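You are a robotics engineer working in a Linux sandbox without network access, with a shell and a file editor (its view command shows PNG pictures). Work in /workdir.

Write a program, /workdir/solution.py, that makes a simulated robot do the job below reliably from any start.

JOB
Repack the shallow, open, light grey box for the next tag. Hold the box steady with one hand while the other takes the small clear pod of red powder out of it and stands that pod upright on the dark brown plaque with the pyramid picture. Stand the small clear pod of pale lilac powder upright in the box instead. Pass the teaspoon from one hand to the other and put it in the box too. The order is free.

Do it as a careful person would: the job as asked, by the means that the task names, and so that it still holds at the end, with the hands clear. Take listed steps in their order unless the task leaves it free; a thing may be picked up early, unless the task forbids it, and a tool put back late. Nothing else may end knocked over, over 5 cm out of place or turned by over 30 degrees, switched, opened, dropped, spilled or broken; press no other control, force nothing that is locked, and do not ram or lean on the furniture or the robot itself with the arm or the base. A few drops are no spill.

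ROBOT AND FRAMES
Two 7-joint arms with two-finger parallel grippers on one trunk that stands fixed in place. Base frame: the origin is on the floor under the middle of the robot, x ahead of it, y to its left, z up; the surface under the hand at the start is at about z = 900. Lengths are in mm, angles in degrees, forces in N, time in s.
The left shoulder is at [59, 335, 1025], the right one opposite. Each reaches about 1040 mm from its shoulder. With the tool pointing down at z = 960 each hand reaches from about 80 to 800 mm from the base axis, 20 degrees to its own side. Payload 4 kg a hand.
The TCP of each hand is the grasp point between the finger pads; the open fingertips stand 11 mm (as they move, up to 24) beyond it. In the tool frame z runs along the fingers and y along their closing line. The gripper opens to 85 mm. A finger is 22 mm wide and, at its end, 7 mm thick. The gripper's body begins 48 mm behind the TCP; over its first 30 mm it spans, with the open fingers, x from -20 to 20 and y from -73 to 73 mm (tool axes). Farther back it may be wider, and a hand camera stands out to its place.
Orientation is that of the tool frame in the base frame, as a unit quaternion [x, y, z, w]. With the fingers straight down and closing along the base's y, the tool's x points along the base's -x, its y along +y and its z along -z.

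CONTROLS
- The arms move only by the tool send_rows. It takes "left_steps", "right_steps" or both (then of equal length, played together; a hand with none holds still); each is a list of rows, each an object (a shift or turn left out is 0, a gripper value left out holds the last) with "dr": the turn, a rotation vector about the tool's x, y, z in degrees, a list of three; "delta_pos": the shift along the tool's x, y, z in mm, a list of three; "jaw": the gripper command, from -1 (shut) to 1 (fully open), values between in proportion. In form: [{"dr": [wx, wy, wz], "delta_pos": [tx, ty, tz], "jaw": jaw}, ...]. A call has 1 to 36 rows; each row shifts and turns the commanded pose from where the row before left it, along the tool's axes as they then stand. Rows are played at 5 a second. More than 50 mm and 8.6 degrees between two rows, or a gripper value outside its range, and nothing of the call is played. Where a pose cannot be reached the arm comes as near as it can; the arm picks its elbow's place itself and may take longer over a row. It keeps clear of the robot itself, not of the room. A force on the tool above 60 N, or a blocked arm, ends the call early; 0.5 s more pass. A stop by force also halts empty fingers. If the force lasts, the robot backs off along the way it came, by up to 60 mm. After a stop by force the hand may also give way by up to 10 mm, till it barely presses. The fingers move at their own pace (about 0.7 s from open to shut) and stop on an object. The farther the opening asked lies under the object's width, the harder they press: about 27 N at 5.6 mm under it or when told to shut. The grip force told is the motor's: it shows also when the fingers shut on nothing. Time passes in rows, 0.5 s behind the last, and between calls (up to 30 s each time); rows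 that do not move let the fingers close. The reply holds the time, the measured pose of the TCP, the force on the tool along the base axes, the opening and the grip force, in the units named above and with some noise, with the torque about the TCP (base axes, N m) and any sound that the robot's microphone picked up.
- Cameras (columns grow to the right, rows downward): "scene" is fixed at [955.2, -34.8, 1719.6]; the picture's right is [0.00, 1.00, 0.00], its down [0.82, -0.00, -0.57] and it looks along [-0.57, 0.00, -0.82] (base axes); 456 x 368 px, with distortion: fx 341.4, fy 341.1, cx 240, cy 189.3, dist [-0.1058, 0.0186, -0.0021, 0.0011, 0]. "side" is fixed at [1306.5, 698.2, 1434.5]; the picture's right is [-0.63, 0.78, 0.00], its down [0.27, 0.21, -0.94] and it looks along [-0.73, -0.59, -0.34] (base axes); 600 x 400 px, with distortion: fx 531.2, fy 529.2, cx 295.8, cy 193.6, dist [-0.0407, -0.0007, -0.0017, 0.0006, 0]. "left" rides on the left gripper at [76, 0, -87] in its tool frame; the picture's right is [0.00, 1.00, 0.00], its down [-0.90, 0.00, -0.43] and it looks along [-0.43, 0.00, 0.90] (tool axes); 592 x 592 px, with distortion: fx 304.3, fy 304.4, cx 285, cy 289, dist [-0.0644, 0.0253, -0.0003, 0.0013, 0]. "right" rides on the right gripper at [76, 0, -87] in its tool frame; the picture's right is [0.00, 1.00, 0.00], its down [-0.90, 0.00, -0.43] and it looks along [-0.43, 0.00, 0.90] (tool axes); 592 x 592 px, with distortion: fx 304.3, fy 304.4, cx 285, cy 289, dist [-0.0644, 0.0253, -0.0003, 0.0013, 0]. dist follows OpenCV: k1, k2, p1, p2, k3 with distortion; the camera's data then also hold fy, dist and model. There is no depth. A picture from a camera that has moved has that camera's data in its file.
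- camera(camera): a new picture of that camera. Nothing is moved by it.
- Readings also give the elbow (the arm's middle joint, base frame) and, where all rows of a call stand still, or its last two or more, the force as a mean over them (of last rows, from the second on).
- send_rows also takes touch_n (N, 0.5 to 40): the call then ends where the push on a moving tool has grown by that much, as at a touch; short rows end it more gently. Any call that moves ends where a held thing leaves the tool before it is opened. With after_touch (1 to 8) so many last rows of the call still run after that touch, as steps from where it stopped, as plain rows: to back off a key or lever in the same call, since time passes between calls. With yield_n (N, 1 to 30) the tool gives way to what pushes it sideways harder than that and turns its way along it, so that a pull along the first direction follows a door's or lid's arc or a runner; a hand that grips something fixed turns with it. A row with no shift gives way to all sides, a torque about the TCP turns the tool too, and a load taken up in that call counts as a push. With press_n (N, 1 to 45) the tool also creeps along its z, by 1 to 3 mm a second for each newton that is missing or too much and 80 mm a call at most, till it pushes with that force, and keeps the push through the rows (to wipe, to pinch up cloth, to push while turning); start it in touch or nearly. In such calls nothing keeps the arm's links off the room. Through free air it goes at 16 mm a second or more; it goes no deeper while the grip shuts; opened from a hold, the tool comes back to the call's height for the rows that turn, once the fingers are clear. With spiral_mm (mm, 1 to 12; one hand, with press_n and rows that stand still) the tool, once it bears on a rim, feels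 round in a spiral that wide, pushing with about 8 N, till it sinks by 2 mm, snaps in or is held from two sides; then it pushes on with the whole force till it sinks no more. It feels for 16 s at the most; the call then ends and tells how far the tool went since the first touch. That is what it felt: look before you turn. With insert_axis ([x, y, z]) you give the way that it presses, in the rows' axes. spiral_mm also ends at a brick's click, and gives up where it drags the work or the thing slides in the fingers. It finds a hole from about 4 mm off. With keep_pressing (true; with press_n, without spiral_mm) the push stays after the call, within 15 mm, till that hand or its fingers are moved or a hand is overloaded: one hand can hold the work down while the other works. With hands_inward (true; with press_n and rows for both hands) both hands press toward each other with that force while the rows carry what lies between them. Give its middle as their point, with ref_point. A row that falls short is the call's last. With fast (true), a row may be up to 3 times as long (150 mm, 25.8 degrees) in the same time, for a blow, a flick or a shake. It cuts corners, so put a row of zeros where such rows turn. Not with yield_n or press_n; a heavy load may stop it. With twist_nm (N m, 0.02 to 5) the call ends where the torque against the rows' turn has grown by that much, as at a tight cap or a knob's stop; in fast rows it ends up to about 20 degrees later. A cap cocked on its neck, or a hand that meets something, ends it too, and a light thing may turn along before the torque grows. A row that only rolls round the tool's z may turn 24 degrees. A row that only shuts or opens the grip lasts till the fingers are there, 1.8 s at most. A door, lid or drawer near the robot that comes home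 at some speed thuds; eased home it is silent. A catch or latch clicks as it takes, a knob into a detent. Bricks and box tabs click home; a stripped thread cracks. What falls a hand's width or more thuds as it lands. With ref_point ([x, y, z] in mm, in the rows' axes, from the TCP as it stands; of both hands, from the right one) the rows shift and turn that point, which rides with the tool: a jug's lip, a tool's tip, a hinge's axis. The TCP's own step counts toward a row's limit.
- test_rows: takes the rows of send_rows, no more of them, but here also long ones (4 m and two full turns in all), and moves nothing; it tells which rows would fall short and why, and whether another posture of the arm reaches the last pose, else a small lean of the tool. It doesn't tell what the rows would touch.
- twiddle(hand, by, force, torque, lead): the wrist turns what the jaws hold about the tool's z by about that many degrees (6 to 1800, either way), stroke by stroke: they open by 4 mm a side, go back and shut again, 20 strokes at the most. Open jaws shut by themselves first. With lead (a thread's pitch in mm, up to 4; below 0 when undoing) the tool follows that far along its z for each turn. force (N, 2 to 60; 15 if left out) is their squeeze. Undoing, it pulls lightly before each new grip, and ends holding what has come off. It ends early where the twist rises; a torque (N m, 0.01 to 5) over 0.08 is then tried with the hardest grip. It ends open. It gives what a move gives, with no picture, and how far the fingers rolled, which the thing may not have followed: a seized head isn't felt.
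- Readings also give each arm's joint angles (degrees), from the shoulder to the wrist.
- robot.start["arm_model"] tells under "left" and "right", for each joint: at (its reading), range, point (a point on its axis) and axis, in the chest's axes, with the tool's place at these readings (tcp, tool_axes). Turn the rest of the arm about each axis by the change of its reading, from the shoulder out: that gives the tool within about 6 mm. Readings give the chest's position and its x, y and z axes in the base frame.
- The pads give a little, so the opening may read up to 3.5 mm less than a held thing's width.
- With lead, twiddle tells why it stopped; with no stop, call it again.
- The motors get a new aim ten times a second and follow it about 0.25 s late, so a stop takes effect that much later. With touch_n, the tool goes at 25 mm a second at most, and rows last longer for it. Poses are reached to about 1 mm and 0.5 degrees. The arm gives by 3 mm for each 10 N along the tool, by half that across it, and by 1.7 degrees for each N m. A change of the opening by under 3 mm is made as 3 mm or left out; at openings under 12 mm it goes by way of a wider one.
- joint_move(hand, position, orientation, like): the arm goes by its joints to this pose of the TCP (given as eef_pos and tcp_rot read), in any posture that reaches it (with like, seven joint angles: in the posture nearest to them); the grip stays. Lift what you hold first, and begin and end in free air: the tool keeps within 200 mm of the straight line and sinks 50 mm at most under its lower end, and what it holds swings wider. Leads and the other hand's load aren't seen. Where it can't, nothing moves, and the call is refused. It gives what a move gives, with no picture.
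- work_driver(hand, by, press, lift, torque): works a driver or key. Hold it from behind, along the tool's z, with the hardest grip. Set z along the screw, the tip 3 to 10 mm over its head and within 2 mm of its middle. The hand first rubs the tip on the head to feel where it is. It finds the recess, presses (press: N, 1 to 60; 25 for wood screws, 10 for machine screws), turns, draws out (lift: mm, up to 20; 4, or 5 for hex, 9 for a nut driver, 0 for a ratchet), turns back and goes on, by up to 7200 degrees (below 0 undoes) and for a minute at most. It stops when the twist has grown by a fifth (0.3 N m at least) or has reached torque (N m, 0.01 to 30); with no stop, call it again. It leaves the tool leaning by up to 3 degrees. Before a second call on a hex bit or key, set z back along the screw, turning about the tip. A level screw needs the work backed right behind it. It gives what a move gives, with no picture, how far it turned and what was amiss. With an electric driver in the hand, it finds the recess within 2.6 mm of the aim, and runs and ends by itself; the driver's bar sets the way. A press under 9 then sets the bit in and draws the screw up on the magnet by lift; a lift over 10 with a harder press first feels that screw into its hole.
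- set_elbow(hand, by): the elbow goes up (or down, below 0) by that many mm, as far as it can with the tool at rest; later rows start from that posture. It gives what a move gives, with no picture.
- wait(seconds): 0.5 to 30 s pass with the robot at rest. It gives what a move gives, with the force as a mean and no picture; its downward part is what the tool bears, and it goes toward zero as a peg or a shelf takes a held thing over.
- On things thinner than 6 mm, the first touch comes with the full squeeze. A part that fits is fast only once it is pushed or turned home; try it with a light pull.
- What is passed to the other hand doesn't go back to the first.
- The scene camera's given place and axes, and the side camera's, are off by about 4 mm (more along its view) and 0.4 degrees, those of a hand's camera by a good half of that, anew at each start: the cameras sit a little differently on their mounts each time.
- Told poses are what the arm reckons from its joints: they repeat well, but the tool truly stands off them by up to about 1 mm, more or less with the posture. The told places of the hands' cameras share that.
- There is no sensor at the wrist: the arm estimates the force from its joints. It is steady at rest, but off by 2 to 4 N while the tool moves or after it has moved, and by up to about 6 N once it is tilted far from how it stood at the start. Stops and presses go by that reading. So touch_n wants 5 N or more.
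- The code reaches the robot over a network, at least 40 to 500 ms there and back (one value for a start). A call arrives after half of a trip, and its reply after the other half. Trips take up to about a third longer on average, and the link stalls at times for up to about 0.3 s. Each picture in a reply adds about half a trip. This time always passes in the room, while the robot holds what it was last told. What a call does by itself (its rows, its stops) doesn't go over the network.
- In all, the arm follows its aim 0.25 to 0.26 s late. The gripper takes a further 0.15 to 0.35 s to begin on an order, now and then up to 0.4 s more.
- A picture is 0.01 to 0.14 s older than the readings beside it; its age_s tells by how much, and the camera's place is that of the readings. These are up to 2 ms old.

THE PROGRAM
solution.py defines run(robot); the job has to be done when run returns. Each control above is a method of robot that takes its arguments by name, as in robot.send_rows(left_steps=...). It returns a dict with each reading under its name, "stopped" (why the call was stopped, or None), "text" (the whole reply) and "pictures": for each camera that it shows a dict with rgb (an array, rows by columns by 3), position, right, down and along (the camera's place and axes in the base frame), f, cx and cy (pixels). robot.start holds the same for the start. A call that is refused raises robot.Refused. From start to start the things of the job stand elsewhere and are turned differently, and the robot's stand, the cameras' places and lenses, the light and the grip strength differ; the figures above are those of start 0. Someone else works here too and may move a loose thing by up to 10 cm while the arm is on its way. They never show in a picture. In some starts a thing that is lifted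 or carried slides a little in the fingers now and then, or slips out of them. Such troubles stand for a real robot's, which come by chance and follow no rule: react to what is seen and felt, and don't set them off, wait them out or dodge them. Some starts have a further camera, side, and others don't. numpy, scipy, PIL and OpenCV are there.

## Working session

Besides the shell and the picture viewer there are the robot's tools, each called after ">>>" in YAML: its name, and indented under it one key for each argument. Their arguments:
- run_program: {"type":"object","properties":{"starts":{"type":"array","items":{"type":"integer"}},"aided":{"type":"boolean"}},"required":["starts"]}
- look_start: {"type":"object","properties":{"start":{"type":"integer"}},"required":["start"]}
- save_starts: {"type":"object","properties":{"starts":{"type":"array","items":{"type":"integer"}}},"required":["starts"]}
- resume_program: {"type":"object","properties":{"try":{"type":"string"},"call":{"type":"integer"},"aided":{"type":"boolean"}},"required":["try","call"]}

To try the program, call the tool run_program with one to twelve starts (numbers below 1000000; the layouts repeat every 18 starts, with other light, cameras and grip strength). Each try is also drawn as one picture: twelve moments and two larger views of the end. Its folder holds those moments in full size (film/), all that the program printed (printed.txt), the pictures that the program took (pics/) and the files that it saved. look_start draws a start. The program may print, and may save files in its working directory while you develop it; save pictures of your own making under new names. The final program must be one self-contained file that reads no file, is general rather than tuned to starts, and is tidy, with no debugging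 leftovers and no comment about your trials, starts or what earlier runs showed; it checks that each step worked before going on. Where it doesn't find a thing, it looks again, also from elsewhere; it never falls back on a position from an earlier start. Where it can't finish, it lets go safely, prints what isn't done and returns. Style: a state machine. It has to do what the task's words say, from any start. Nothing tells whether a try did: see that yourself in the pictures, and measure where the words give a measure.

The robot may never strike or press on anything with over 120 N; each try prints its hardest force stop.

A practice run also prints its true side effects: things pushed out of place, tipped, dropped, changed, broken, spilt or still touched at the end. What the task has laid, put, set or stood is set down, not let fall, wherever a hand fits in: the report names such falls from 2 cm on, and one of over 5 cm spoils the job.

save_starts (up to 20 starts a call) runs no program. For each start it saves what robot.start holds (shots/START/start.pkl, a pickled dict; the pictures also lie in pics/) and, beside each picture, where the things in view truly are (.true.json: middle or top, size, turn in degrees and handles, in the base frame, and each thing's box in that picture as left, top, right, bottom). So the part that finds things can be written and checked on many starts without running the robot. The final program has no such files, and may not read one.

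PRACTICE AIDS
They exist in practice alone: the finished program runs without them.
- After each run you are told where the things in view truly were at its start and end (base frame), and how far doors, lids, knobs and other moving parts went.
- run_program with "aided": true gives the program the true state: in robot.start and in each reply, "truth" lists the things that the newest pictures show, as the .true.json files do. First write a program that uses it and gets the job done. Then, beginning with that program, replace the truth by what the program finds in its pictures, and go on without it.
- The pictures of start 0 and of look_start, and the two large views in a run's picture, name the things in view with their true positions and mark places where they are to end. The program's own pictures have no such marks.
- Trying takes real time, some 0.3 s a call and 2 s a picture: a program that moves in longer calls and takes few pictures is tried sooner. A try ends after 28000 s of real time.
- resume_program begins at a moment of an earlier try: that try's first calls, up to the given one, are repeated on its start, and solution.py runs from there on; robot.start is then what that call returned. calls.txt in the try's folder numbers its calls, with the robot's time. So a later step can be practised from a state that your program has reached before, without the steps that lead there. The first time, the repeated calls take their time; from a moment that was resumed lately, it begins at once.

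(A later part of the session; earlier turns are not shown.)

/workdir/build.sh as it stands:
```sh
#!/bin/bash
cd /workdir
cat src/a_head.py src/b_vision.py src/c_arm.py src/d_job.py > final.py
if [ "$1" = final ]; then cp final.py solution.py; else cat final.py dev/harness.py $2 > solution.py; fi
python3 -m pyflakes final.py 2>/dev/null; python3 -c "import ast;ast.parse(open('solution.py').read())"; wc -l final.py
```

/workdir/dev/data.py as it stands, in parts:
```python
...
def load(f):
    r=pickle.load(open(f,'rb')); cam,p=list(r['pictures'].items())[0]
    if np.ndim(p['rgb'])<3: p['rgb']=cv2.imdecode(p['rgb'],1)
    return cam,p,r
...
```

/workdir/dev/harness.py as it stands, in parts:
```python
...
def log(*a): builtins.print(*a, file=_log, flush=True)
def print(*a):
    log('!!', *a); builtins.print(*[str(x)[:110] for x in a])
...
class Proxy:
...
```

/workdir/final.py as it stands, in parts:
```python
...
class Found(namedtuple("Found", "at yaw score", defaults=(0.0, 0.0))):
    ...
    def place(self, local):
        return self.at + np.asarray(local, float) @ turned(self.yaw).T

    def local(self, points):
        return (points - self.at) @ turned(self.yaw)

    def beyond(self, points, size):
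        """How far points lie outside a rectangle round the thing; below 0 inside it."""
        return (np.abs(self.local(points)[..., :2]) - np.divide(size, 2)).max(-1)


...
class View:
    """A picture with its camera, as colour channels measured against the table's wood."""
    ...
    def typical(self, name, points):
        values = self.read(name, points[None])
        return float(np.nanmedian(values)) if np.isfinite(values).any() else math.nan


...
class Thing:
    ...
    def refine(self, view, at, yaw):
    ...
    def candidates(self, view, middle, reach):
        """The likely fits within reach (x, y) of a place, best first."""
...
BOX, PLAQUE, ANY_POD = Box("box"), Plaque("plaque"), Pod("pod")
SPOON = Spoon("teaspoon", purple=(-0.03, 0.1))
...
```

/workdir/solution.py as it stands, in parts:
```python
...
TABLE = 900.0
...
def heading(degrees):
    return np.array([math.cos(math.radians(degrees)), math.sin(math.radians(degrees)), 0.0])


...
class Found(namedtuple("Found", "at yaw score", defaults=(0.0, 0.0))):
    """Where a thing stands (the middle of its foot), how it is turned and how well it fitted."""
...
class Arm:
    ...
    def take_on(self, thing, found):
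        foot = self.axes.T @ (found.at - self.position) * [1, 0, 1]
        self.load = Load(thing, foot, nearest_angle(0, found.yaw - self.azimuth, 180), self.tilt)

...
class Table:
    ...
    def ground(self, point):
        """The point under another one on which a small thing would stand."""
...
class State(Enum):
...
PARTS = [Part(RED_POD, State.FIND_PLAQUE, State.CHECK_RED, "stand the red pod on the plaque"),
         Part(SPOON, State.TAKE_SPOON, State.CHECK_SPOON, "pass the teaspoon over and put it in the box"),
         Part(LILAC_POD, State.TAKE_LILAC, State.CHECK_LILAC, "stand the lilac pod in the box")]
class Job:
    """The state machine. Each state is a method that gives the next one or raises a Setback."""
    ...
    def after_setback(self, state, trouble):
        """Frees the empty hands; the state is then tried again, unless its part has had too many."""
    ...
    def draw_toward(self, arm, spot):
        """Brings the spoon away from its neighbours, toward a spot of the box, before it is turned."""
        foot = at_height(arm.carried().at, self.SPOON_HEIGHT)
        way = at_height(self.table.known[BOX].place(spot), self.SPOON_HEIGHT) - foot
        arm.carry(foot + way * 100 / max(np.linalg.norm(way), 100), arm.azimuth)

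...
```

View /tmp/m314.png

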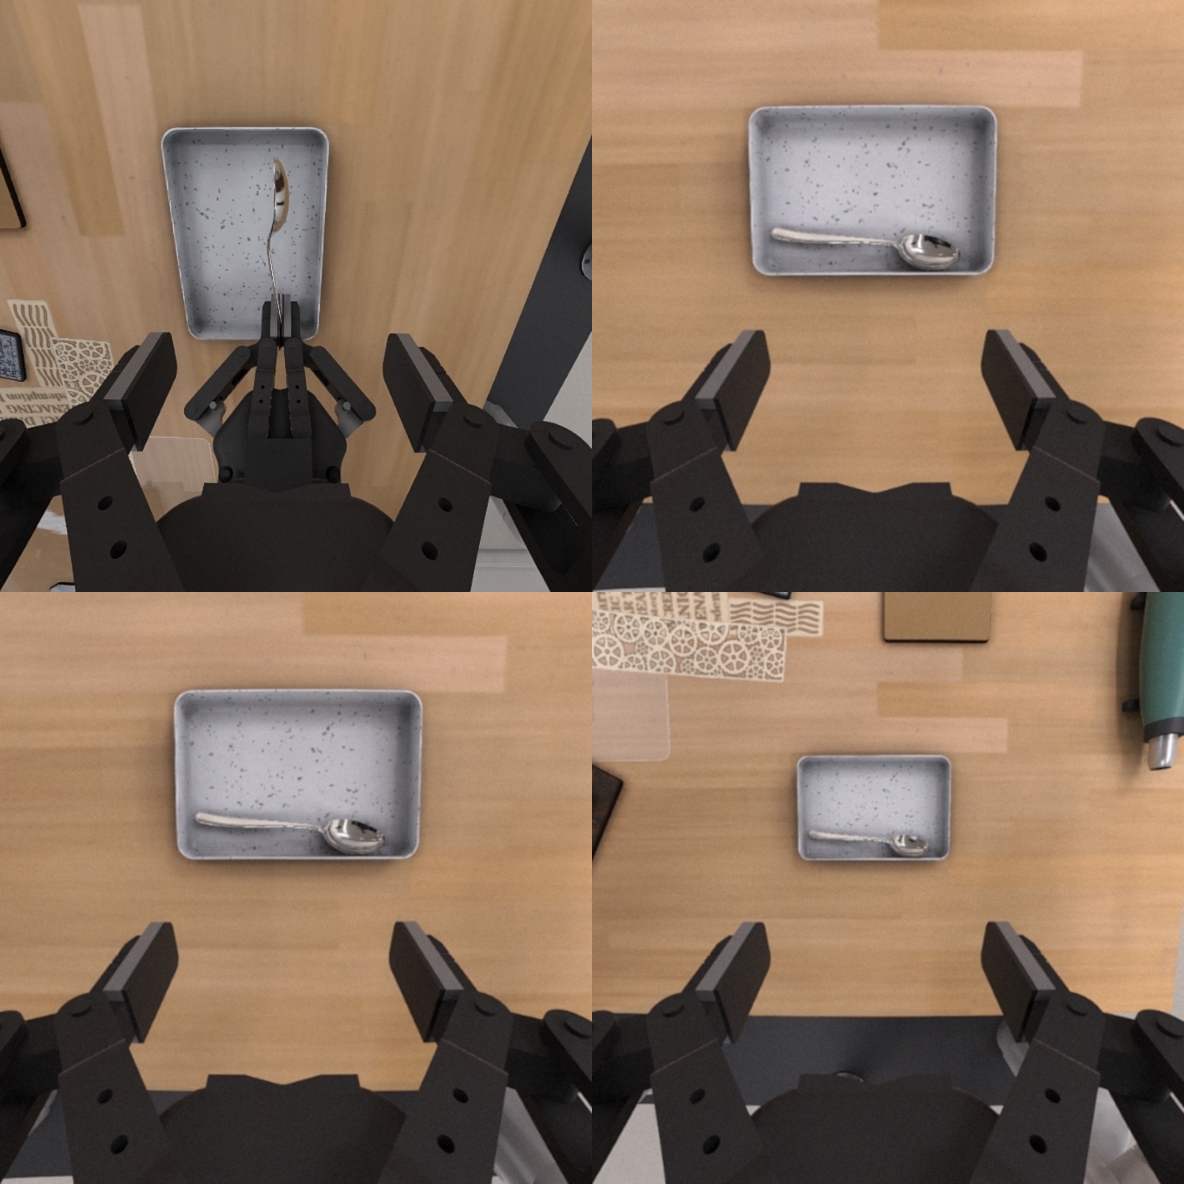

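```bash
cd /workdir && cat > /tmp/t314.py <<'E'
import sys,json; sys.path.insert(0,'/workdir')
import numpy as np, cv2
from PIL import Image
import final as F
from types import SimpleNamespace as NS
def shot(path):
    s=json.load(open(path+'.json')); s['rgb']=np.array(Image.open(path+'.png').convert('RGB')); return s
def hand(s,gap=85):
    C=np.array([s['right'],s['down'],s['along']]).T
    Ct=np.array([[0,1,0],[-0.903,0,-0.43],[-0.43,0,0.903]]).T
    A=C@np.linalg.inv(Ct)
    return NS(gap=gap,axes=A,position=np.array(s['position'])-A@[76,0,-87])
if __name__=='__main__':
  d='runs/023_start314159/pics/'
  out=[]
  for n in ['095_left','097_left','100_left','102_left','104_left']:
    s=shot(d+n); v=F.View(s,[hand(s)])
    f=F.SPOON.candidates(v,np.array([420,-55,904.]),60)
    r=F.SPOON.refine(v,np.array([414,-52,904.]),-99)
    print(n,[(x.at.round(1),round(x.yaw,1),round(x.score,3)) for x in f], r, v.typical('purple',r.place(F.SPOON.CORE)))
    out.append(v.channels['steel'][60:320,120:440])
  cv2.imwrite('/tmp/st.png',cv2.resize((np.hstack(out[:3])*255).astype(np.uint8),None,fx=1.5,fy=1.5))
E
python3 /tmp/t314.py
```

```text
095_left [(array([417.5, -49.3, 904. ]), -98.3, 0.578)] Found(at=array([417.52 , -49.392, 904.   ]), yaw=-98.3088, score=0.5775476098060608) 0.036696214228868484
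097_left [(array([418.3, -49. , 904. ]), -97.2, 0.566)] Found(at=array([418.432 , -48.9728, 904.    ]), yaw=-97.4592, score=0.5653252601623535) 0.03386826813220978
100_left [(array([418.8, -48.2, 904. ]), -97.2, 0.579)] Found(at=array([418.768 , -48.6912, 904.    ]), yaw=-97.152, score=0.57862708568573) 0.035479385405778885
102_left [(array([417.5, -49.1, 904. ]), -99.0, 0.563)] Found(at=array([417.52  , -49.3472, 904.    ]), yaw=-99.0, score=0.5629104018211365) 0.036703452467918396
104_left [(array([417.5, -49.9, 904. ]), -98.3, 0.53)] Found(at=array([417.712 , -48.5376, 904.    ]), yaw=-98.6688, score=0.5300166606903076) 0.03897376358509064
```

View /tmp/st.png

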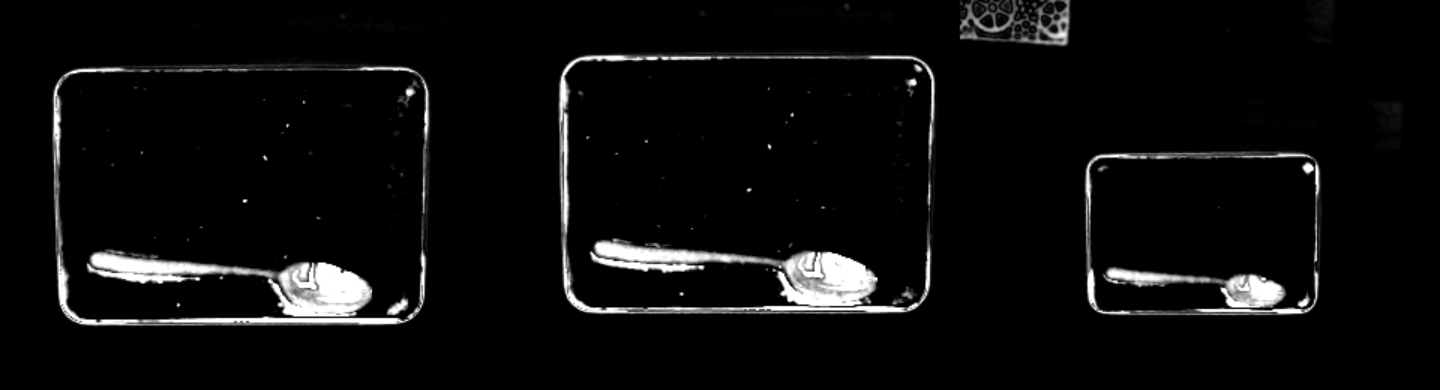

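```bash
cd /workdir && nproc && ls -d runs/* | sed 's/_start.*//' | sort | uniq -c && cat > /tmp/inbox.py <<'E'
import sys,json,glob,os,pickle; sys.path.insert(0,'/workdir'); sys.path.insert(0,'/tmp')
import numpy as np, cv2
cv2.setNumThreads(1)
import final as F
from t314 import shot,hand
from multiprocessing import Pool
def work(d):
    names=sorted(os.path.basename(p)[:-4] for p in glob.glob(d+'/pics/*.png'))
    rights=[n for n in names if n.endswith('right')]
    if len(rights)<3: return []
    # box place from the second right picture
    out=[]; box=None
    for n in names:
        if n.startswith('000') or 'scene' in n or 'side' in n: continue
        s=shot(d+'/pics/'+n)
        v=F.View(s,[hand(s)])
        if box is None:
            b=F.BOX.candidates(v,np.array([480,-30,900.]),150)
        else:
            b=F.BOX.candidates(v,box.at,96)
        if not b or b[0].score<0.52: continue
        box=b[0]
        f=F.SPOON.candidates(v,box.at+[0,0,4],90)
        out.append((d,n,n>rights[-1],box,[(x,float(box.beyond(x.place(F.SPOON.CORE),F.BOX.size).max())) for x in f]))
    return out
if __name__=='__main__':
    ds=sorted(glob.glob('runs/02[0-3]_*'))
    with Pool(int(sys.argv[1])) as p: res=sum(p.map(work,ds,1),[])
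    pickle.dump(res,open('/tmp/inbox.pkl','wb'))
E
time timeout 560 python3 /tmp/inbox.py $(nproc)
```

```text
2
      1 runs/002
      1 runs/003
      6 runs/004
      8 runs/005
      5 runs/006
      2 runs/007
      6 runs/008
      8 runs/009
      6 runs/010
      6 runs/011
      6 runs/012
      1 runs/013
      4 runs/014
      6 runs/015
      3 runs/016
      9 runs/017
      9 runs/018
     12 runs/019
      1 runs/020
      2 runs/021
      4 runs/022
     12 runs/023
real	1m53.899s
user	3m38.153s
sys	0m1.057s
```

```bash
cd /workdir && cp /tmp/inbox.pkl /tmp/inbox_a.pkl && sed -i "s#runs/02\[0-3\]_\*#runs/01[5-9]_*#" /tmp/inbox.py && time timeout 560 python3 /tmp/inbox.py 2; cat > /tmp/inbox2.py <<'E'
import sys,pickle; sys.path.insert(0,'/workdir')
import numpy as np, final as F
res=pickle.load(open('/tmp/inbox_a.pkl','rb'))+pickle.load(open('/tmp/inbox.pkl','rb'))
pos=[];neg=[]
for d,n,after,box,fits in res:
    for k,(x,b) in enumerate(fits):
        loc=box.local(x.at)
        (pos if after and k==0 else neg).append((round(x.score,3),d[5:],n,after,k,round(b,1),loc[:2].round(),round(x.yaw-box.yaw)))
print(len(res),len(pos),len(neg))
print('lowest after-laying'); 
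for p in sorted(pos,key=lambda p:p[0])[:60]: print(p)
print('others inside the box')
for p in sorted([p for p in neg if p[5]<0],key=lambda p:-p[0])[:70]: print(p)
E
python3 /tmp/inbox2.py
```

```text
1166 497 653
lowest after-laying
(0.453, '019_start765432', '099_left', True, 0, 29.0, array([-19.,  37.]), -13)
(0.455, '019_start832040', '083_left', True, 0, -10.0, array([-25.,  -6.]), -89)
(0.457, '017_start219', '092_left', True, 0, -7.1, array([-27.,  -9.]), -87)
(0.458, '021_start137', '162_left', True, 0, 27.6, array([-18.,  35.]), -13)
(0.46, '019_start250012', '098_left', True, 0, 42.2, array([-32., -64.]), 13)
(0.462, '015_start113', '126_left', True, 0, 15.9, array([-32., -32.]), -90)
(0.463, '016_start108', '122_left', True, 0, -16.0, array([-25.,  -0.]), -89)
(0.467, '022_start149', '108_left', True, 0, 66.4, array([-56.,  -1.]), 172)
(0.468, '023_start707106', '111_left', True, 0, 45.3, array([34.,  0.]), -180)
(0.468, '018_start229', '098_left', True, 0, 12.8, array([-22.,  30.]), 80)
(0.468, '019_start514229', '096_left', True, 0, 22.4, array([-29., -38.]), -92)
(0.471, '023_start951413', '113_left', True, 0, -3.8, array([-24.,  12.]), 86)
(0.474, '017_start224', '099_left', True, 0, 39.4, array([-28.,   4.]), 3)
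(0.481, '017_start220', '096_left', True, 0, 15.2, array([-24.,  32.]), 80)
(0.482, '023_start602214', '107_left', True, 0, 41.9, array([-36., -36.]), -24)
(0.482, '023_start866025', '111_left', True, 0, -13.0, array([-30.,   3.]), -86)
(0.482, '019_start832040', '100_left', True, 0, 6.5, array([-24.,  23.]), 82)
(0.483, '023_start160003', '101_left', True, 0, 21.7, array([-26.,  38.]), 85)
(0.484, '018_start226', '097_left', True, 0, -7.7, array([-33.,   8.]), -88)
(0.486, '015_start109', '192_left', True, 0, 22.1, array([-25.,  38.]), 89)
(0.486, '019_start999331', '094_left', True, 0, 3.8, array([-21.,  20.]), -87)
(0.488, '019_start40968', '096_left', True, 0, -12.7, array([-30.,   3.]), -88)
(0.489, '019_start640077', '100_left', True, 0, 41.9, array([-37., -32.]), -26)
(0.491, '018_start230', '084_left', True, 0, 7.4, array([-26., -23.]), -91)
(0.492, '022_start147', '110_left', True, 0, -13.1, array([-28.,  -3.]), -87)
(0.492, '023_start3002', '082_left', True, 0, 0.6, array([-57.,  11.]), -91)
(0.493, '019_start388891', '082_left', True, 0, 3.0, array([-28.,  19.]), -86)
(0.494, '023_start424242', '097_left', True, 0, 16.9, array([-29., -33.]), -91)
(0.495, '018_start233', '096_left', True, 0, 76.7, array([65., -1.]), -5)
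(0.497, '018_start229', '084_left', True, 0, 2.6, array([-28.,  19.]), -92)
(0.498, '023_start91234', '096_left', True, 0, 7.5, array([-29.,  25.]), 79)
(0.5, '020_start514229', '104_left', True, 0, 7.1, array([-21.,  23.]), 84)
(0.501, '022_start147', '089_left', True, 0, -14.0, array([-25.,   2.]), -89)
(0.505, '015_start110', '154_left', True, 0, 21.6, array([-25., -38.]), -89)
(0.506, '023_start3002', '118_left', True, 0, 49.0, array([-38.,  88.]), 172)
(0.508, '021_start131', '160_left', True, 0, 16.2, array([-28., -32.]), -91)
(0.509, '022_start161', '118_left', True, 0, 8.8, array([-31., -25.]), -92)
(0.51, '015_start108', '125_left', True, 0, 18.5, array([-30., -35.]), -92)
(0.51, '017_start216', '095_left', True, 0, -15.0, array([-19.,  -1.]), -89)
(0.511, '017_start217', '101_left', True, 0, -11.0, array([-30.,   5.]), -88)
(0.511, '018_start228', '097_left', True, 0, 13.1, array([-23.,  30.]), 79)
(0.512, '018_start228', '115_left', True, 0, 3.6, array([-27.,  20.]), -94)
(0.515, '023_start3002', '099_left', True, 0, 65.5, array([-54.,   3.]), 175)
(0.517, '023_start3002', '116_left', True, 0, 44.6, array([-33.,  85.]), 174)
(0.518, '018_start231', '102_left', True, 0, 66.2, array([56., -1.]), -9)
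(0.518, '018_start233', '081_left', True, 0, -3.1, array([-25.,  13.]), -88)
(0.519, '017_start221', '098_left', True, 0, 53.1, array([42.,  1.]), -6)
(0.521, '018_start227', '103_left', True, 0, 10.6, array([-24.,  28.]), 80)
(0.521, '018_start230', '099_left', True, 0, 15.1, array([-29., -31.]), -90)
(0.523, '019_start123457', '117_left', True, 0, 25.6, array([-14.,  85.]), 176)
(0.523, '019_start999331', '109_left', True, 0, 11.1, array([-20., -27.]), -88)
(0.524, '019_start250012', '084_left', True, 0, -10.6, array([-27.,  -5.]), -89)
(0.525, '015_start108', '111_left', True, 0, -2.9, array([-27.,  13.]), -91)
(0.526, '017_start216', '111_left', True, 0, 81.0, array([70., -5.]), -1)
(0.526, '019_start77710', '098_left', True, 0, 54.1, array([43.,  0.]), -4)
(0.529, '023_start314159', '104_left', True, 0, -9.9, array([-35.,   7.]), -98)
(0.533, '019_start388891', '099_left', True, 0, 7.7, array([-22.,  25.]), 79)
(0.536, '023_start314159', '107_left', True, 0, 67.1, array([-52., -84.]), 81)
(0.536, '019_start5003', '083_left', True, 0, -15.1, array([-25.,   1.]), -88)
(0.537, '017_start216', '127_left', True, 0, 10.0, array([-59.,  17.]), 263)
others inside the box
(0.817, '016_start111', '074_right', False, 0, -9.7, array([-30.,   6.]), -89)
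(0.794, '016_start111', '076_right', False, 0, -12.1, array([-30.,   4.]), -90)
(0.772, '016_start111', '081_right', False, 0, -12.7, array([-33.,   3.]), -87)
(0.747, '015_start111', '082_right', False, 0, -2.4, array([-27.,  14.]), -85)
(0.737, '019_start250012', '068_right', False, 0, -15.8, array([-26.,  -0.]), -89)
(0.724, '017_start218', '068_right', False, 0, -15.4, array([-27.,   1.]), -89)
(0.724, '017_start222', '070_right', False, 0, -9.2, array([-31.,  -7.]), -89)
(0.719, '015_start110', '093_right', False, 0, -11.8, array([-28.,  -1.]), -105)
(0.718, '017_start217', '070_right', False, 0, -6.2, array([-32., -10.]), -90)
(0.71, '018_start229', '069_right', False, 0, -15.2, array([-26.,  -1.]), -90)
(0.709, '017_start216', '080_right', False, 0, -14.0, array([-28.,  -2.]), -90)
(0.709, '017_start223', '069_right', False, 0, -13.5, array([-27.,  -2.]), -91)
(0.707, '023_start707106', '080_right', False, 0, -13.8, array([-26.,   2.]), -90)
(0.703, '015_start111', '077_right', False, 0, -3.0, array([-25.,  13.]), -85)
(0.701, '023_start160003', '068_right', False, 0, -12.0, array([-32.,  -4.]), -89)
(0.699, '017_start220', '066_right', False, 0, -15.5, array([-27.,  -1.]), -89)
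(0.698, '015_start110', '124_right', False, 0, -14.3, array([-28.,  -2.]), -90)
(0.696, '015_start110', '088_right', False, 0, -11.5, array([-30.,  -2.]), -103)
(0.695, '018_start226', '068_right', False, 0, -15.0, array([-25.,  -1.]), -90)
(0.692, '021_start131', '132_right', False, 0, -14.9, array([-25.,   1.]), -88)
(0.689, '019_start5003', '068_right', False, 0, -5.9, array([ 23., -10.]), -89)
(0.688, '015_start110', '086_right', False, 0, -8.8, array([-31.,  -1.]), -105)
(0.685, '023_start271828', '069_right', False, 0, -13.8, array([-23.,   2.]), -89)
(0.682, '018_start225', '071_right', False, 0, -14.9, array([-24.,   1.]), -89)
(0.681, '023_start951413', '082_right', False, 0, -14.8, array([-26.,   1.]), -90)
(0.679, '018_start233', '067_right', False, 0, -15.6, array([-30.,  -0.]), -87)
(0.677, '018_start227', '069_right', False, 0, -9.9, array([-29.,  -6.]), -88)
(0.677, '019_start40968', '067_right', False, 0, -14.0, array([-25.,  -2.]), -91)
(0.675, '015_start108', '097_right', False, 0, -9.8, array([-27.,  -6.]), -90)
(0.672, '018_start231', '069_right', False, 0, -12.0, array([-24.,   4.]), -90)
(0.668, '023_start577215', '077_right', False, 0, -11.8, array([-27.,  -4.]), -90)
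(0.667, '016_start108', '095_right', False, 0, -9.4, array([-28.,  -7.]), -89)
(0.666, '019_start17421', '069_right', False, 0, -15.5, array([-27.,  -1.]), -90)
(0.665, '023_start424242', '067_right', False, 0, -10.7, array([-23.,   5.]), -89)
(0.662, '019_start123457', '069_right', False, 0, -12.9, array([-26.,   3.]), -90)
(0.661, '019_start832040', '069_right', False, 0, -14.6, array([-26.,   1.]), -89)
(0.652, '018_start228', '067_right', False, 0, -5.3, array([-23.,  11.]), -91)
(0.647, '020_start514229', '071_right', False, 0, -13.8, array([-31.,   2.]), -88)
(0.647, '015_start113', '095_right', False, 0, -10.4, array([-31.,  -6.]), -88)
(0.644, '019_start77710', '069_right', False, 0, -15.3, array([-28.,  -1.]), -91)
(0.643, '023_start866025', '081_right', False, 0, -15.7, array([-26.,   0.]), -90)
(0.641, '017_start221', '069_right', False, 0, -10.0, array([-23.,   6.]), -91)
(0.639, '017_start219', '077_right', False, 0, -10.5, array([-26.,   5.]), -90)
(0.638, '015_start111', '074_right', False, 0, -0.8, array([-25.,  16.]), -85)
(0.636, '017_start224', '067_right', False, 0, -5.3, array([-23.,  11.]), -91)
(0.636, '019_start999331', '079_right', False, 0, -14.3, array([-28.,   2.]), -90)
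(0.635, '016_start111', '112_right', False, 0, -10.5, array([-27.,  -5.]), -90)
(0.635, '019_start388891', '067_right', False, 0, -13.8, array([-26.,   2.]), -89)
(0.632, '023_start602214', '078_right', False, 0, -10.4, array([-22.,   6.]), -90)
(0.632, '019_start640077', '068_right', False, 0, -14.8, array([-27.,   1.]), -91)
(0.631, '021_start137', '132_right', False, 0, -9.0, array([-24.,   7.]), -92)
(0.631, '022_start161', '083_right', False, 0, -13.5, array([-25.,   2.]), -91)
(0.627, '023_start91234', '065_right', False, 0, -15.0, array([-24.,   1.]), -92)
(0.627, '015_start112', '113_right', False, 0, -15.3, array([-22.,   1.]), -90)
(0.627, '018_start232', '083_right', False, 0, -8.5, array([-26.,   8.]), -88)
(0.623, '015_start109', '164_right', False, 0, -13.8, array([-26.,  -2.]), -88)
(0.615, '023_start3002', '069_right', False, 0, -8.3, array([-24.,   8.]), -89)
(0.608, '023_start48117', '071_right', False, 0, -9.8, array([-23.,   6.]), -90)
(0.592, '018_start230', '069_right', False, 0, -12.1, array([-24.,   4.]), -89)
(0.59, '018_start230', '116_left', True, 1, -13.7, array([-26.,  -2.]), -88)
(0.588, '016_start109', '168_left', True, 2, -9.7, array([-33.,  -6.]), -92)
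(0.586, '019_start765432', '070_right', False, 0, -14.8, array([-26.,   1.]), -91)
(0.582, '015_start109', '207_left', True, 1, -9.6, array([-23.,   7.]), -86)
(0.582, '016_start111', '066_right', False, 0, -15.6, array([-38.,  -0.]), -89)
(0.555, '016_start109', '120_right', False, 0, -12.7, array([-24.,  -3.]), -90)
(0.552, '018_start229', '117_left', True, 2, -15.7, array([-28.,  -0.]), -91)
(0.543, '015_start111', '113_right', False, 0, -9.7, array([-26.,  -6.]), -91)
(0.542, '015_start111', '067_right', False, 0, -14.5, array([-37.,  -2.]), -90)
(0.54, '021_start137', '011_right', False, 0, -0.3, array([-56., -10.]), 89)
(0.539, '015_start109', '209_left', True, 3, -13.7, array([-23.,  -2.]), -86)
real	3m39.980s
user	7m8.914s
sys	0m2.469s
```

```bash
cd /workdir && cat >> /tmp/inbox2.py <<'E'
print("=========== early pictures (no spoon in the box), fits whose middle is in the box")
rows=[]
for d,n,after,box,fits in res:
    if int(n[:3])<45:
        for x,b in fits:
            m=float(box.beyond(x.at,F.BOX.size)); bowl=float(box.beyond(x.place(F.SPOON.BOWL),F.BOX.size))
            if m<0: rows.append((round(x.score,3),d[5:],n,round(b,1),round(m,1),round(bowl,1),box.local(x.at)[:2].round(),round(x.yaw-box.yaw)))
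print(len(rows), sum(int(r[1][:3])<45 for r in res))
for r in sorted(rows,key=lambda r:-r[0])[:25]: print(r)
print('wholly inside')
for r in sorted([r for r in rows if r[3]<-5],key=lambda r:-r[0])[:25]: print(r)
print("=========== first look after laying")
seen=set(); sc=[]
for d,n,after,box,fits in res:
    if after and d not in seen and fits:
        seen.add(d); sc.append((round(fits[0][0].score,3),d[5:],n,round(fits[0][1],1)))
print(sorted(sc)[:20], len(sc))
E
python3 /tmp/inbox2.py | sed -n '/=====/,$p'
```

```text
=========== early pictures (no spoon in the box), fits whose middle is in the box
185 436
(0.584, '018_start230', '040_left', 48.4, -1.0, 23.4, array([-37.,  84.]), 177)
(0.579, '023_start602214', '019_left', 4.2, -1.0, -4.3, array([-57.,   6.]), 86)
(0.576, '023_start577215', '038_left', 25.5, -0.1, 2.3, array([-14.,  85.]), 177)
(0.575, '017_start224', '019_left', 5.9, -0.4, -4.3, array([-57.,   8.]), 85)
(0.575, '019_start40968', '036_left', 4.0, -0.3, 2.4, array([-57.,  13.]), 266)
(0.573, '016_start109', '038_left', 26.3, -0.0, 2.6, array([-15.,  85.]), 177)
(0.57, '023_start3002', '039_left', 47.6, -1.5, 22.7, array([-36.,  84.]), 176)
(0.562, '019_start40968', '037_left', 3.5, -0.2, 2.2, array([ 57., -12.]), 87)
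(0.558, '017_start216', '037_left', 4.8, -0.9, 2.8, array([-57., -11.]), 265)
(0.557, '018_start230', '037_left', 50.0, -0.8, 25.0, array([-39.,  84.]), 176)
(0.554, '017_start216', '039_left', 5.3, -0.2, 3.3, array([-57., -14.]), 265)
(0.553, '018_start229', '038_left', 51.9, -0.7, 27.0, array([-41.,  84.]), 176)
(0.542, '016_start109', '039_left', 52.3, -0.3, 27.4, array([-41.,  85.]), 176)
(0.541, '018_start228', '015_right', 52.8, -15.2, -52.4, array([-2., 70.]), -81)
(0.541, '018_start229', '039_left', 53.7, -0.0, 28.7, array([-42.,  85.]), 177)
(0.54, '021_start137', '011_right', -0.3, -1.7, -2.5, array([-56., -10.]), 89)
(0.538, '016_start109', '038_left', 50.0, -0.3, 25.1, array([-39.,  85.]), 176)
(0.537, '023_start866025', '007_left', 48.0, -14.6, -52.8, array([-43.,  14.]), 25)
(0.537, '019_start123457', '007_left', -5.9, -50.3, -52.8, array([  7., -11.]), 100)
(0.529, '023_start3002', '037_left', 46.4, -0.3, 21.5, array([-35.,  85.]), 174)
(0.527, '018_start232', '007_left', -8.3, -50.1, -51.5, array([ 7., -9.]), 103)
(0.525, '019_start77710', '005_left', 57.3, -10.5, -45.6, array([47., 31.]), 169)
(0.523, '023_start707106', '007_left', -3.2, -47.9, -56.1, array([-10., -14.]), 79)
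(0.523, '017_start217', '007_left', -4.1, -37.4, -55.2, array([-20.,  -9.]), 61)
(0.522, '023_start866025', '007_left', 11.3, -30.5, -55.3, array([-27.,  -5.]), 53)
wholly inside
(0.537, '019_start123457', '007_left', -5.9, -50.3, -52.8, array([  7., -11.]), 100)
(0.527, '018_start232', '007_left', -8.3, -50.1, -51.5, array([ 7., -9.]), 103)
(0.521, '017_start218', '007_left', -6.9, -50.2, -52.1, array([  7., -10.]), 101)
(0.516, '015_start110', '007_left', -7.8, -38.2, -51.3, array([-19.,  -6.]), 64)
(0.514, '015_start108', '007_left', -6.5, -49.5, -52.7, array([  8., -11.]), 101)
(0.509, '023_start3002', '007_left', -8.7, -40.0, -55.0, array([ 17., -11.]), 117)
(0.508, '015_start109', '007_left', -10.0, -43.9, -53.8, array([-14., -10.]), 70)
(0.508, '018_start228', '007_left', -5.7, -50.7, -52.3, array([  7., -11.]), 98)
(0.507, '015_start109', '007_left', -7.8, -47.8, -52.0, array([ 10., -10.]), 103)
(0.502, '015_start110', '007_left', -5.6, -54.5, -51.5, array([  3., -10.]), 93)
(0.502, '016_start109', '007_left', -11.9, -41.6, -54.1, array([-16., -10.]), 67)
(0.5, '023_start160003', '007_left', -10.3, -43.4, -54.0, array([-14., -10.]), 69)
(0.5, '016_start109', '007_left', -8.4, -45.4, -53.1, array([ 12., -10.]), 106)
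(0.49, '023_start707106', '007_left', -6.8, -41.3, -57.2, array([ 16., -14.]), 111)
(0.49, '018_start230', '007_left', -6.9, -48.2, -52.6, array([ -9., -11.]), 78)
(0.488, '023_start424242', '007_left', -10.9, -42.9, -54.1, array([ 15., -10.]), 112)
(0.488, '016_start108', '007_left', -6.3, -50.9, -52.3, array([  7., -11.]), 100)
(0.485, '023_start160003', '007_left', -11.9, -41.8, -53.3, array([16., -9.]), 112)
(0.481, '018_start229', '007_left', -10.7, -45.6, -50.5, array([12., -8.]), 106)
(0.479, '023_start3002', '007_left', -6.6, -44.2, -56.0, array([-13., -13.]), 72)
(0.473, '023_start707106', '005_left', -6.6, -48.1, -53.1, array([  9., -11.]), 102)
(0.466, '018_start229', '007_left', -10.9, -42.0, -51.5, array([-15.,  -8.]), 72)
(0.463, '018_start230', '007_left', -7.2, -38.8, -55.3, array([19., -9.]), 117)
=========== first look after laying
[(0.565, '015_start109', '172_left', -15.5), (0.58, '023_start314159', '095_left', -8.5), (0.608, '019_start999331', '089_left', -14.5), (0.633, '022_start155', '087_left', -10.3), (0.66, '021_start137', '141_left', -10.3), (0.685, '015_start110', '134_left', -12.8), (0.695, '019_start765432', '079_left', -15.3), (0.697, '019_start123457', '079_left', -15.0), (0.697, '019_start514229', '077_left', -12.1), (0.714, '015_start112', '123_left', -12.3), (0.714, '023_start3002', '078_left', -12.4), (0.725, '015_start113', '105_left', -15.9), (0.729, '017_start216', '090_left', -16.0), (0.734, '015_start111', '122_left', -14.7), (0.736, '018_start226', '077_left', -12.6), (0.753, '022_start161', '099_left', -11.3), (0.763, '022_start147', '085_left', -12.3), (0.767, '019_start5003', '078_left', -12.6), (0.768, '023_start91234', '076_left', -15.0), (0.772, '019_start388891', '077_left', -13.9)] 58
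```

```bash
cd /workdir && sed -n 48,85p runs/023_start314159/calls.txt; cat dev/harness.py; ls dev; python3 - <<'E'
from PIL import Image
d='runs/023_start314159/pics/'
ims=[Image.open(d+n).convert('RGB') for n in ['054_right.png','057_right.png','060_right.png','065_right.png','071_right.png','085_right.png']]
W=Image.new('RGB',(1500,1000))
for i,im in enumerate(ims): W.paste(im.crop((46,40,546,540)),((i%3)*500,(i//3)*500))
W.save('/tmp/m314b.png')
E
```

```text
48 85.1 s send_rows
49 85.9 s send_rows
50 88.2 s send_rows
51 88.4 s camera
52 90.0 s send_rows
53 91.5 s send_rows
54 93.0 s send_rows
55 95.0 s send_rows
56 95.2 s camera
57 99.4 s send_rows
58 102.5 s send_rows
59 104.0 s send_rows
60 105.4 s send_rows
61 106.7 s send_rows
62 107.5 s send_rows
63 110.6 s send_rows
64 112.1 s send_rows
65 113.3 s send_rows
66 114.4 s send_rows
67 116.0 s send_rows
68 116.2 s camera
69 119.6 s send_rows
70 120.7 s send_rows
71 124.0 s send_rows
72 125.2 s send_rows
73 126.6 s send_rows
74 127.5 s send_rows
75 130.8 s send_rows
76 131.0 s camera
77 132.7 s send_rows
78 132.8 s camera
79 134.8 s send_rows
80 135.1 s camera
81 138.8 s send_rows
82 138.9 s camera
83 140.6 s send_rows
84 140.7 s camera
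85 143.6 s send_rows


# ======== dev harness
import builtins, pickle, time, traceback
_log = open('log.txt', 'w')
def log(*a): builtins.print(*a, file=_log, flush=True)
def print(*a):
    log('!!', *a); builtins.print(*[str(x)[:110] for x in a])
NAMES = ('powder tray', 'red powder jar', 'lilac powder jar', 'rust plaque', 'teaspoon')
class Proxy:
    def __init__(s, r):
        s._r = r; s.start = r.start; s.Refused = r.Refused; s.n = 0; s.pic = 0; s.T = {}; s.rd = dict(r.start); s.truth(r.start); s.shots = []
    def truth(s, r):
        for t in r.get('truth', []) or []:
            if t['name'] in NAMES and 'centre' in t:
                o = s.T.get(t['name'])
                if o is None or np.abs(np.array(o['centre']) - t['centre']).max() > 1.5 or abs(o['tilt'] - t['tilt']) > 1 or abs(o['yaw'] - t['yaw']) > 2:
                    log('      T', t['name'], t['centre'], 'yaw', t['yaw'], 'tilt', t['tilt']); s.T[t['name']] = t
    def __getattr__(s, name):
        def call(**kw):
            hook(s, name, kw)
            r = getattr(s._r, name)(**kw); s.n += 1; s.rd.update(r)
            if name == 'camera':
                s.pic += 1; log(f'   {s.n} cam', kw['camera'], 'pic', s.pic); s.truth(r)
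                d = {k: v for k, v in s.rd.items() if k not in ('pictures', 'arm_model', 'text')}
                p = dict(r['pictures'][kw['camera']]); p['rgb'] = cv2.imencode('.png', np.ascontiguousarray(p['rgb']))[1]
                d['pictures'] = {kw['camera']: p}
                pickle.dump(d, open(f'{s.pic:03d}_{STATE[0]}.pkl', 'wb'))
            else:
                h = kw.get('hand') or ('left' if 'left_steps' in kw else 'right')
                log(f'   {s.n} t{r["time"]:.0f} {name[:5]} {h[0]} n={len(kw.get(h + "_steps", []))}{" touch" if "touch_n" in kw else ""}', r[h + '_eef_pos'], 'gap', r[h + '_finger_gap'], 'F', r[h + '_force'], 'j', [round(j) for j in r[h + '_joint angles']], 'STOP ' + r['stopped'][:120] if r['stopped'] else '',
                    ' '.join(l for l in r['text'].split('\n') if 'sound' in l or 'heard' in l or 'microphone' in l)[:150])
            return r
        return call
def hook(s, name, kw): pass
STATE = ['']
def _wrap(name):
    f = getattr(Job, name)
    def g(self):
        STATE[0] = name; log('STATE', name); return f(self)
    setattr(Job, name, g)
for _s in State:
    if _s is not State.FINISH: _wrap(_s.name.lower())
_sight = Table.sightings
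def _s2(self, thing, view, near, reach):
    F = _sight(self, thing, view, near, reach)
    if thing is not ANY_POD or len(F) > 1: log('      see', thing.name, [(f.at.round(1).tolist(), round(f.yaw, 1), round(f.score, 2)) for f in F[:3]])
    return F
Table.sightings = _s2
def run(robot):
    try: Job(Proxy(robot)).run()
    except Exception: log(traceback.format_exc()); raise
base.py
boxmove.png
cam.py
chan.py
col.py
data.py
e1.py
e2.py
e3.py
e4.py
ev.py
f1.py
f2.py
f3.py
f4.py
f5.py
harness.py
inject_base.py
maskv.py
mont.py
podv.py
podv2.py
quiet.py
slide.py
spv.py
steel.py
v.sh
x.py
```

View /tmp/m314b.png

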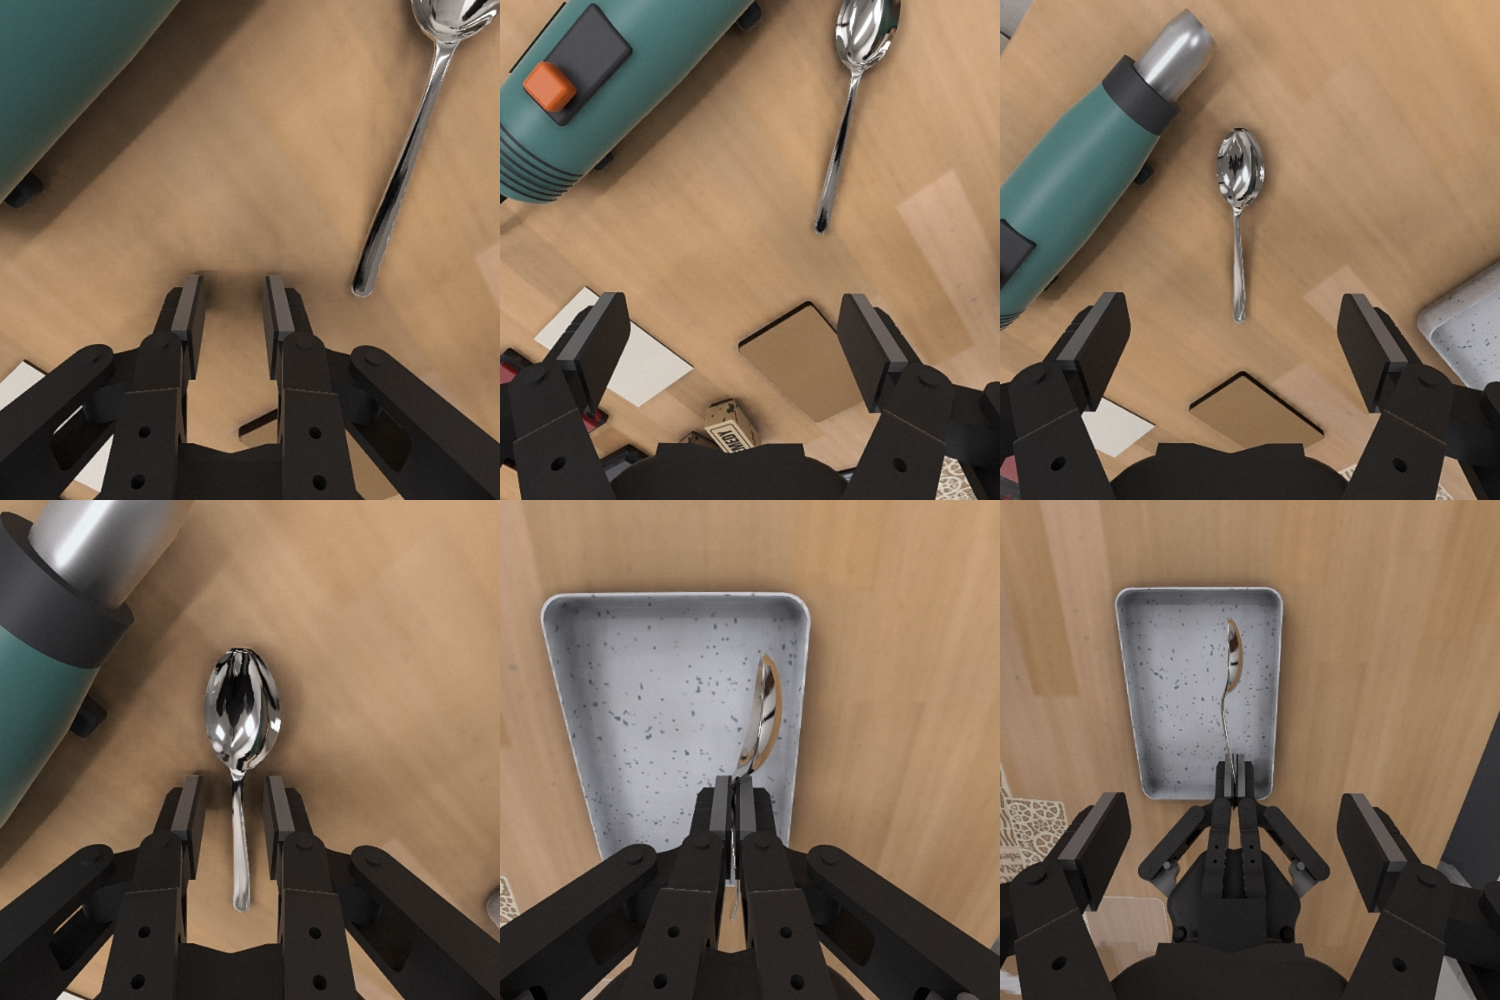

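```bash
cd /workdir && cat dev/inject_base.py; echo ------; cat dev/x.py; echo -----; sed -n 1,48p runs/023_start314159/calls.txt | tail -12; grep -h "gap" runs/01[0-2]*/log.txt | awk '{for(i=1;i<=NF;i++) if($i=="gap" && $(i+1)<12) print $4, $(i+1)}' | sort | uniq -c | sort -k2,2 -k3,3n | awk '{printf "%s:%s x%s  ", $2,$3,$1}'
```

```text
LAYOUTS = {0: [446, 126], 1: [479, 121], 2: [498, 128], 3: [447, 284], 4: [405, 159], 5: [454, 330], 6: [515, 218], 7: [417, 182], 8: [509, 192], 9: [525, 94], 10: [403, 189], 11: [456, 305], 12: [510, 120], 13: [442, 76], 14: [468, 114], 15: [517, 248], 16: [492, 133], 17: [457, 298]}
def layout_of(s):
    t = [t for t in s.start['truth'] if t['name'] == 'rust plaque' and 'centre' in t][0]
    return min(LAYOUTS, key=lambda k: apart(LAYOUTS[k], t['centre']))
def drop(s, h, rows):
    r = s._r
    if rows: r.send_rows(**{h + '_steps': rows})
    r.send_rows(**{h + '_steps': [{'jaw': 0.7 if s.rd[h + '_finger_gap'] > 30 else -0.3}, {}, {}, {}, {'delta_pos': [0, 0, -30 * (h == 'left')]}]})
    log('      INJECTED DROP', h)
DONE = []
_g = Proxy.__getattr__
def _g2(s, name):
    call = _g(s, name)
    def c(**kw):
        f = FAULTS.get(layout_of(s))
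        if f and not DONE and name == 'send_rows' and STATE[0] == f[0] and f[1] + '_steps' in kw and len(kw[f[1] + '_steps']) >= f[2]:
            DONE.append(1); rows = kw[f[1] + '_steps']
            drop(s, f[1], rows[:round(len(rows) * f[3])] + (f[4] if len(f) > 4 else []))
            r = dict(call(**{f[1] + '_steps': [{'jaw': -1}]})); r['stopped'] = 'injected: the held thing left the tool'
            return r
        return call(**kw)
    return c
Proxy.__getattr__ = _g2
------

LAYOUTS = {0: [446, 126], 1: [479, 121], 2: [498, 128], 3: [447, 284], 4: [405, 159], 5: [454, 330], 6: [515, 218], 7: [417, 182], 8: [509, 192], 9: [525, 94], 10: [403, 189], 11: [456, 305], 12: [510, 120], 13: [442, 76], 14: [468, 114], 15: [517, 248], 16: [492, 133], 17: [457, 298]}
def layout_of(s):
    t = [t for t in s.start['truth'] if t['name'] == 'rust plaque' and 'centre' in t][0]
    return min(LAYOUTS, key=lambda k: apart(LAYOUTS[k], t['centre']))
def drop(s, h, rows):
    r = s._r
    if rows: r.send_rows(**{h + '_steps': rows})
    r.send_rows(**{h + '_steps': [{'jaw': 0.7 if s.rd[h + '_finger_gap'] > 30 else -0.3}, {}, {}, {}, {'delta_pos': [0, 0, -30 * (h == 'left')]}]})
    log('      INJECTED DROP', h)
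DONE = []
_g = Proxy.__getattr__
def _g2(s, name):
    call = _g(s, name)
    def c(**kw):
        f = FAULTS.get(layout_of(s))
        if f and not DONE and name == 'send_rows' and STATE[0] == f[0] and f[1] + '_steps' in kw and len(kw[f[1] + '_steps']) >= f[2]:
            DONE.append(1); rows = kw[f[1] + '_steps']
            drop(s, f[1], rows[:round(len(rows) * f[3])] + (f[4] if len(f) > 4 else []))
            r = dict(call(**{f[1] + '_steps': [{'jaw': -1}]})); r['stopped'] = 'injected: the held thing left the tool'
            return r
        return call(**kw)
    return c
Proxy.__getattr__ = _g2
FAULTS = {}
OFF = {5: (90, 95), 11: (270, 95), 17: (0, 0), 3: (200, 80)}
_ss = Job.sight_spoon
def _ss2(self):
    if DONE or not self.left.load: return _ss(self)
    DONE.append(1)
    a, r = OFF[layout_of(self.table.robot)]; d = r * heading(a)
    box0 = self.table.known[BOX]
    self.right.park(); self.left.move(self.left.position - d, pace=20)
    self.table.known[BOX] = box0._replace(at=box0.at - d)
    old = BOX.sure; BOX.sure = 9
    try: return _ss(self)
    finally: BOX.sure = old
Job.sight_spoon = _ss2
-----
37 71.0 s send_rows
38 71.2 s camera
39 73.5 s send_rows
40 74.5 s send_rows
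41 76.8 s send_rows
42 77.0 s camera
43 78.3 s send_rows
44 80.1 s send_rows
45 80.3 s camera
46 82.4 s send_rows
47 82.5 s camera
48 85.1 s send_rows
l:0.0 x11  l:5.9 x2  l:6.0 x5  l:6.3 x6  l:8.6 x3  l:8.7 x8  l:8.8 x8  l:8.9 x6  l:9.0 x9  l:9.1 x1  l:9.2 x4  r:0.0 x38  r:2.6 x3  r:2.7 x3  r:2.8 x5  r:2.9 x7  r:5.4 x4  r:5.9 x25  r:6.0 x24  r:6.1 x53  r:6.2 x4  r:6.4 x7  r:6.5 x3  r:7.6 x5  r:8.2 x6  r:8.7 x6  r:9.0 x5  
```

```bash
cd /workdir && cp solution.py /tmp/solution_final_e159.py && cat > dev/y.py <<'E'

def run(robot):
    job = Job(Proxy(robot))
    job.table.known[BOX] = Found(np.array([449., -58, TABLE]), 0.0, 1)
    job.part = PARTS[1]
    arm = job.right
    log('gap', arm.gap)
    arm.take_on(SPOON, Found(job.table.ground(arm.position) - 6 * heading(arm.azimuth), arm.azimuth))
    job.draw_toward(arm, job.SPOON_LANE)
    state = State.PASS_SPOON
    while state not in (State.CHOOSE, State.FINISH):
        try:
            state = getattr(job, state.name.lower())()
        except job.troubles as trouble:
            print(f"{state.name}: {trouble}")
            if isinstance(trouble, NotFound): break
            state = job.after_setback(state, trouble)
        if state is State.CHECK_SPOON: break
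E
./build.sh dev dev/y.py
```

```text
1046 final.py
```

>>> resume_program:
  try: "023_start314159"
  call: 52

```text
start 314159: the program ran to its end; ended at 179 s after 56 calls; force stops 0; side effects: none; picture: runs/024_start314159/film.png
truly, at the start (base frame, mm): powder tray middle [450.0, -60.0, 911.0], turned -90.0 degrees; red powder jar middle [450.0, -30.0, 918.0], turned -90.0 degrees; rust plaque middle [454.0, 330.0, 907.0], turned 62.0 degrees; lilac powder jar middle [815.0, 92.0, 914.0], turned 160.0 degrees; powder tray top [450.0, -60.0, 904.0], turned -90.0 degrees; teaspoon middle [651.0, -259.0, 907.0], turned -128.0 degrees; red powder lid middle [450.0, -30.0, 929.0], turned -90.0 degrees; gear stencil middle [638.0, 168.0, 901.0], its own corners [[617.0, 295.0, 902.0], [597.0, 46.0, 900.0], [659.0, 41.0, 901.0], [679.0, 290.0, 902.0]], 100% lying open; wave stencil middle [669.0, 54.0, 900.0], its own corners [[651.0, 110.0, 901.0], [647.0, 0.0, 900.0], [687.0, -1.0, 900.0], [691.0, 109.0, 901.0]], 100% lying open; word stencil middle [734.0, 196.0, 901.0], its own corners [[642.0, 279.0, 901.0], [649.0, 107.0, 900.0], [826.0, 114.0, 900.0], [820.0, 286.0, 901.0]], 100% lying open; blue art tile middle [738.0, 57.0, 902.0], turned -105.0 degrees; long board middle [675.0, -130.0, 903.0], turned -90.0 degrees; heat tool middle [615.0, -375.0, 928.0], turned -90.0 degrees; heat tool switch middle [650.0, -375.0, 961.0], slid to 0.0 (shut 0.0, open 12.0)
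truly, at the end (base frame, mm): powder tray middle [449.0, -59.0, 911.0], turned -90.0 degrees; red powder jar middle [455.0, 330.0, 928.0], turned -90.0 degrees; rust plaque middle [454.0, 330.0, 907.0], turned 62.0 degrees; lilac powder jar middle [815.0, 92.0, 914.0], turned 160.0 degrees; powder tray top [449.0, -59.0, 904.0], turned -90.0 degrees; teaspoon middle [413.0, -54.0, 912.0], turned -99.0 degrees; wave stencil middle [669.0, 54.0, 900.0], its own corners [[651.0, 110.0, 901.0], [647.0, 0.0, 900.0], [687.0, -1.0, 900.0], [691.0, 109.0, 901.0]], 100% lying open; gear stencil middle [638.0, 168.0, 901.0], its own corners [[617.0, 295.0, 902.0], [597.0, 46.0, 900.0], [659.0, 41.0, 901.0], [679.0, 290.0, 902.0]], 100% lying open; long board middle [675.0, -130.0, 903.0], turned -90.0 degrees; red powder lid middle [455.0, 330.0, 939.0], turned -90.0 degrees; blue art tile middle [738.0, 57.0, 902.0], turned -105.0 degrees; heat tool switch middle [650.0, -375.0, 961.0], slid to 0.0 (shut 0.0, open 12.0); heat tool middle [615.0, -375.0, 928.0], turned -90.0 degrees; word stencil middle [734.0, 196.0, 901.0], its own corners [[642.0, 279.0, 901.0], [649.0, 107.0, 900.0], [826.0, 114.0, 900.0], [820.0, 286.0, 901.0]], 100% lying open; remedy word stamp middle [770.0, -118.0, 912.0], turned -103.0 degrees; lilac powder lid middle [815.0, 92.0, 925.0], turned 160.0 degrees
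truly, parts that move: heat tool switch slides from 0 (shut) to 12 (open) mm: 0 at the start, 0 to 0 on the way, 0 at the end; red ink pad lid turns from 0 (shut) to 180 (open) degrees: 180 at the start, 180 to 180 on the way, 180 at the end
PASS_SPOON: the left hand missed the teaspoon's handle
PASS_SPOON: the left hand missed the teaspoon's handle
PASS_SPOON: the left hand missed the teaspoon's handle
```

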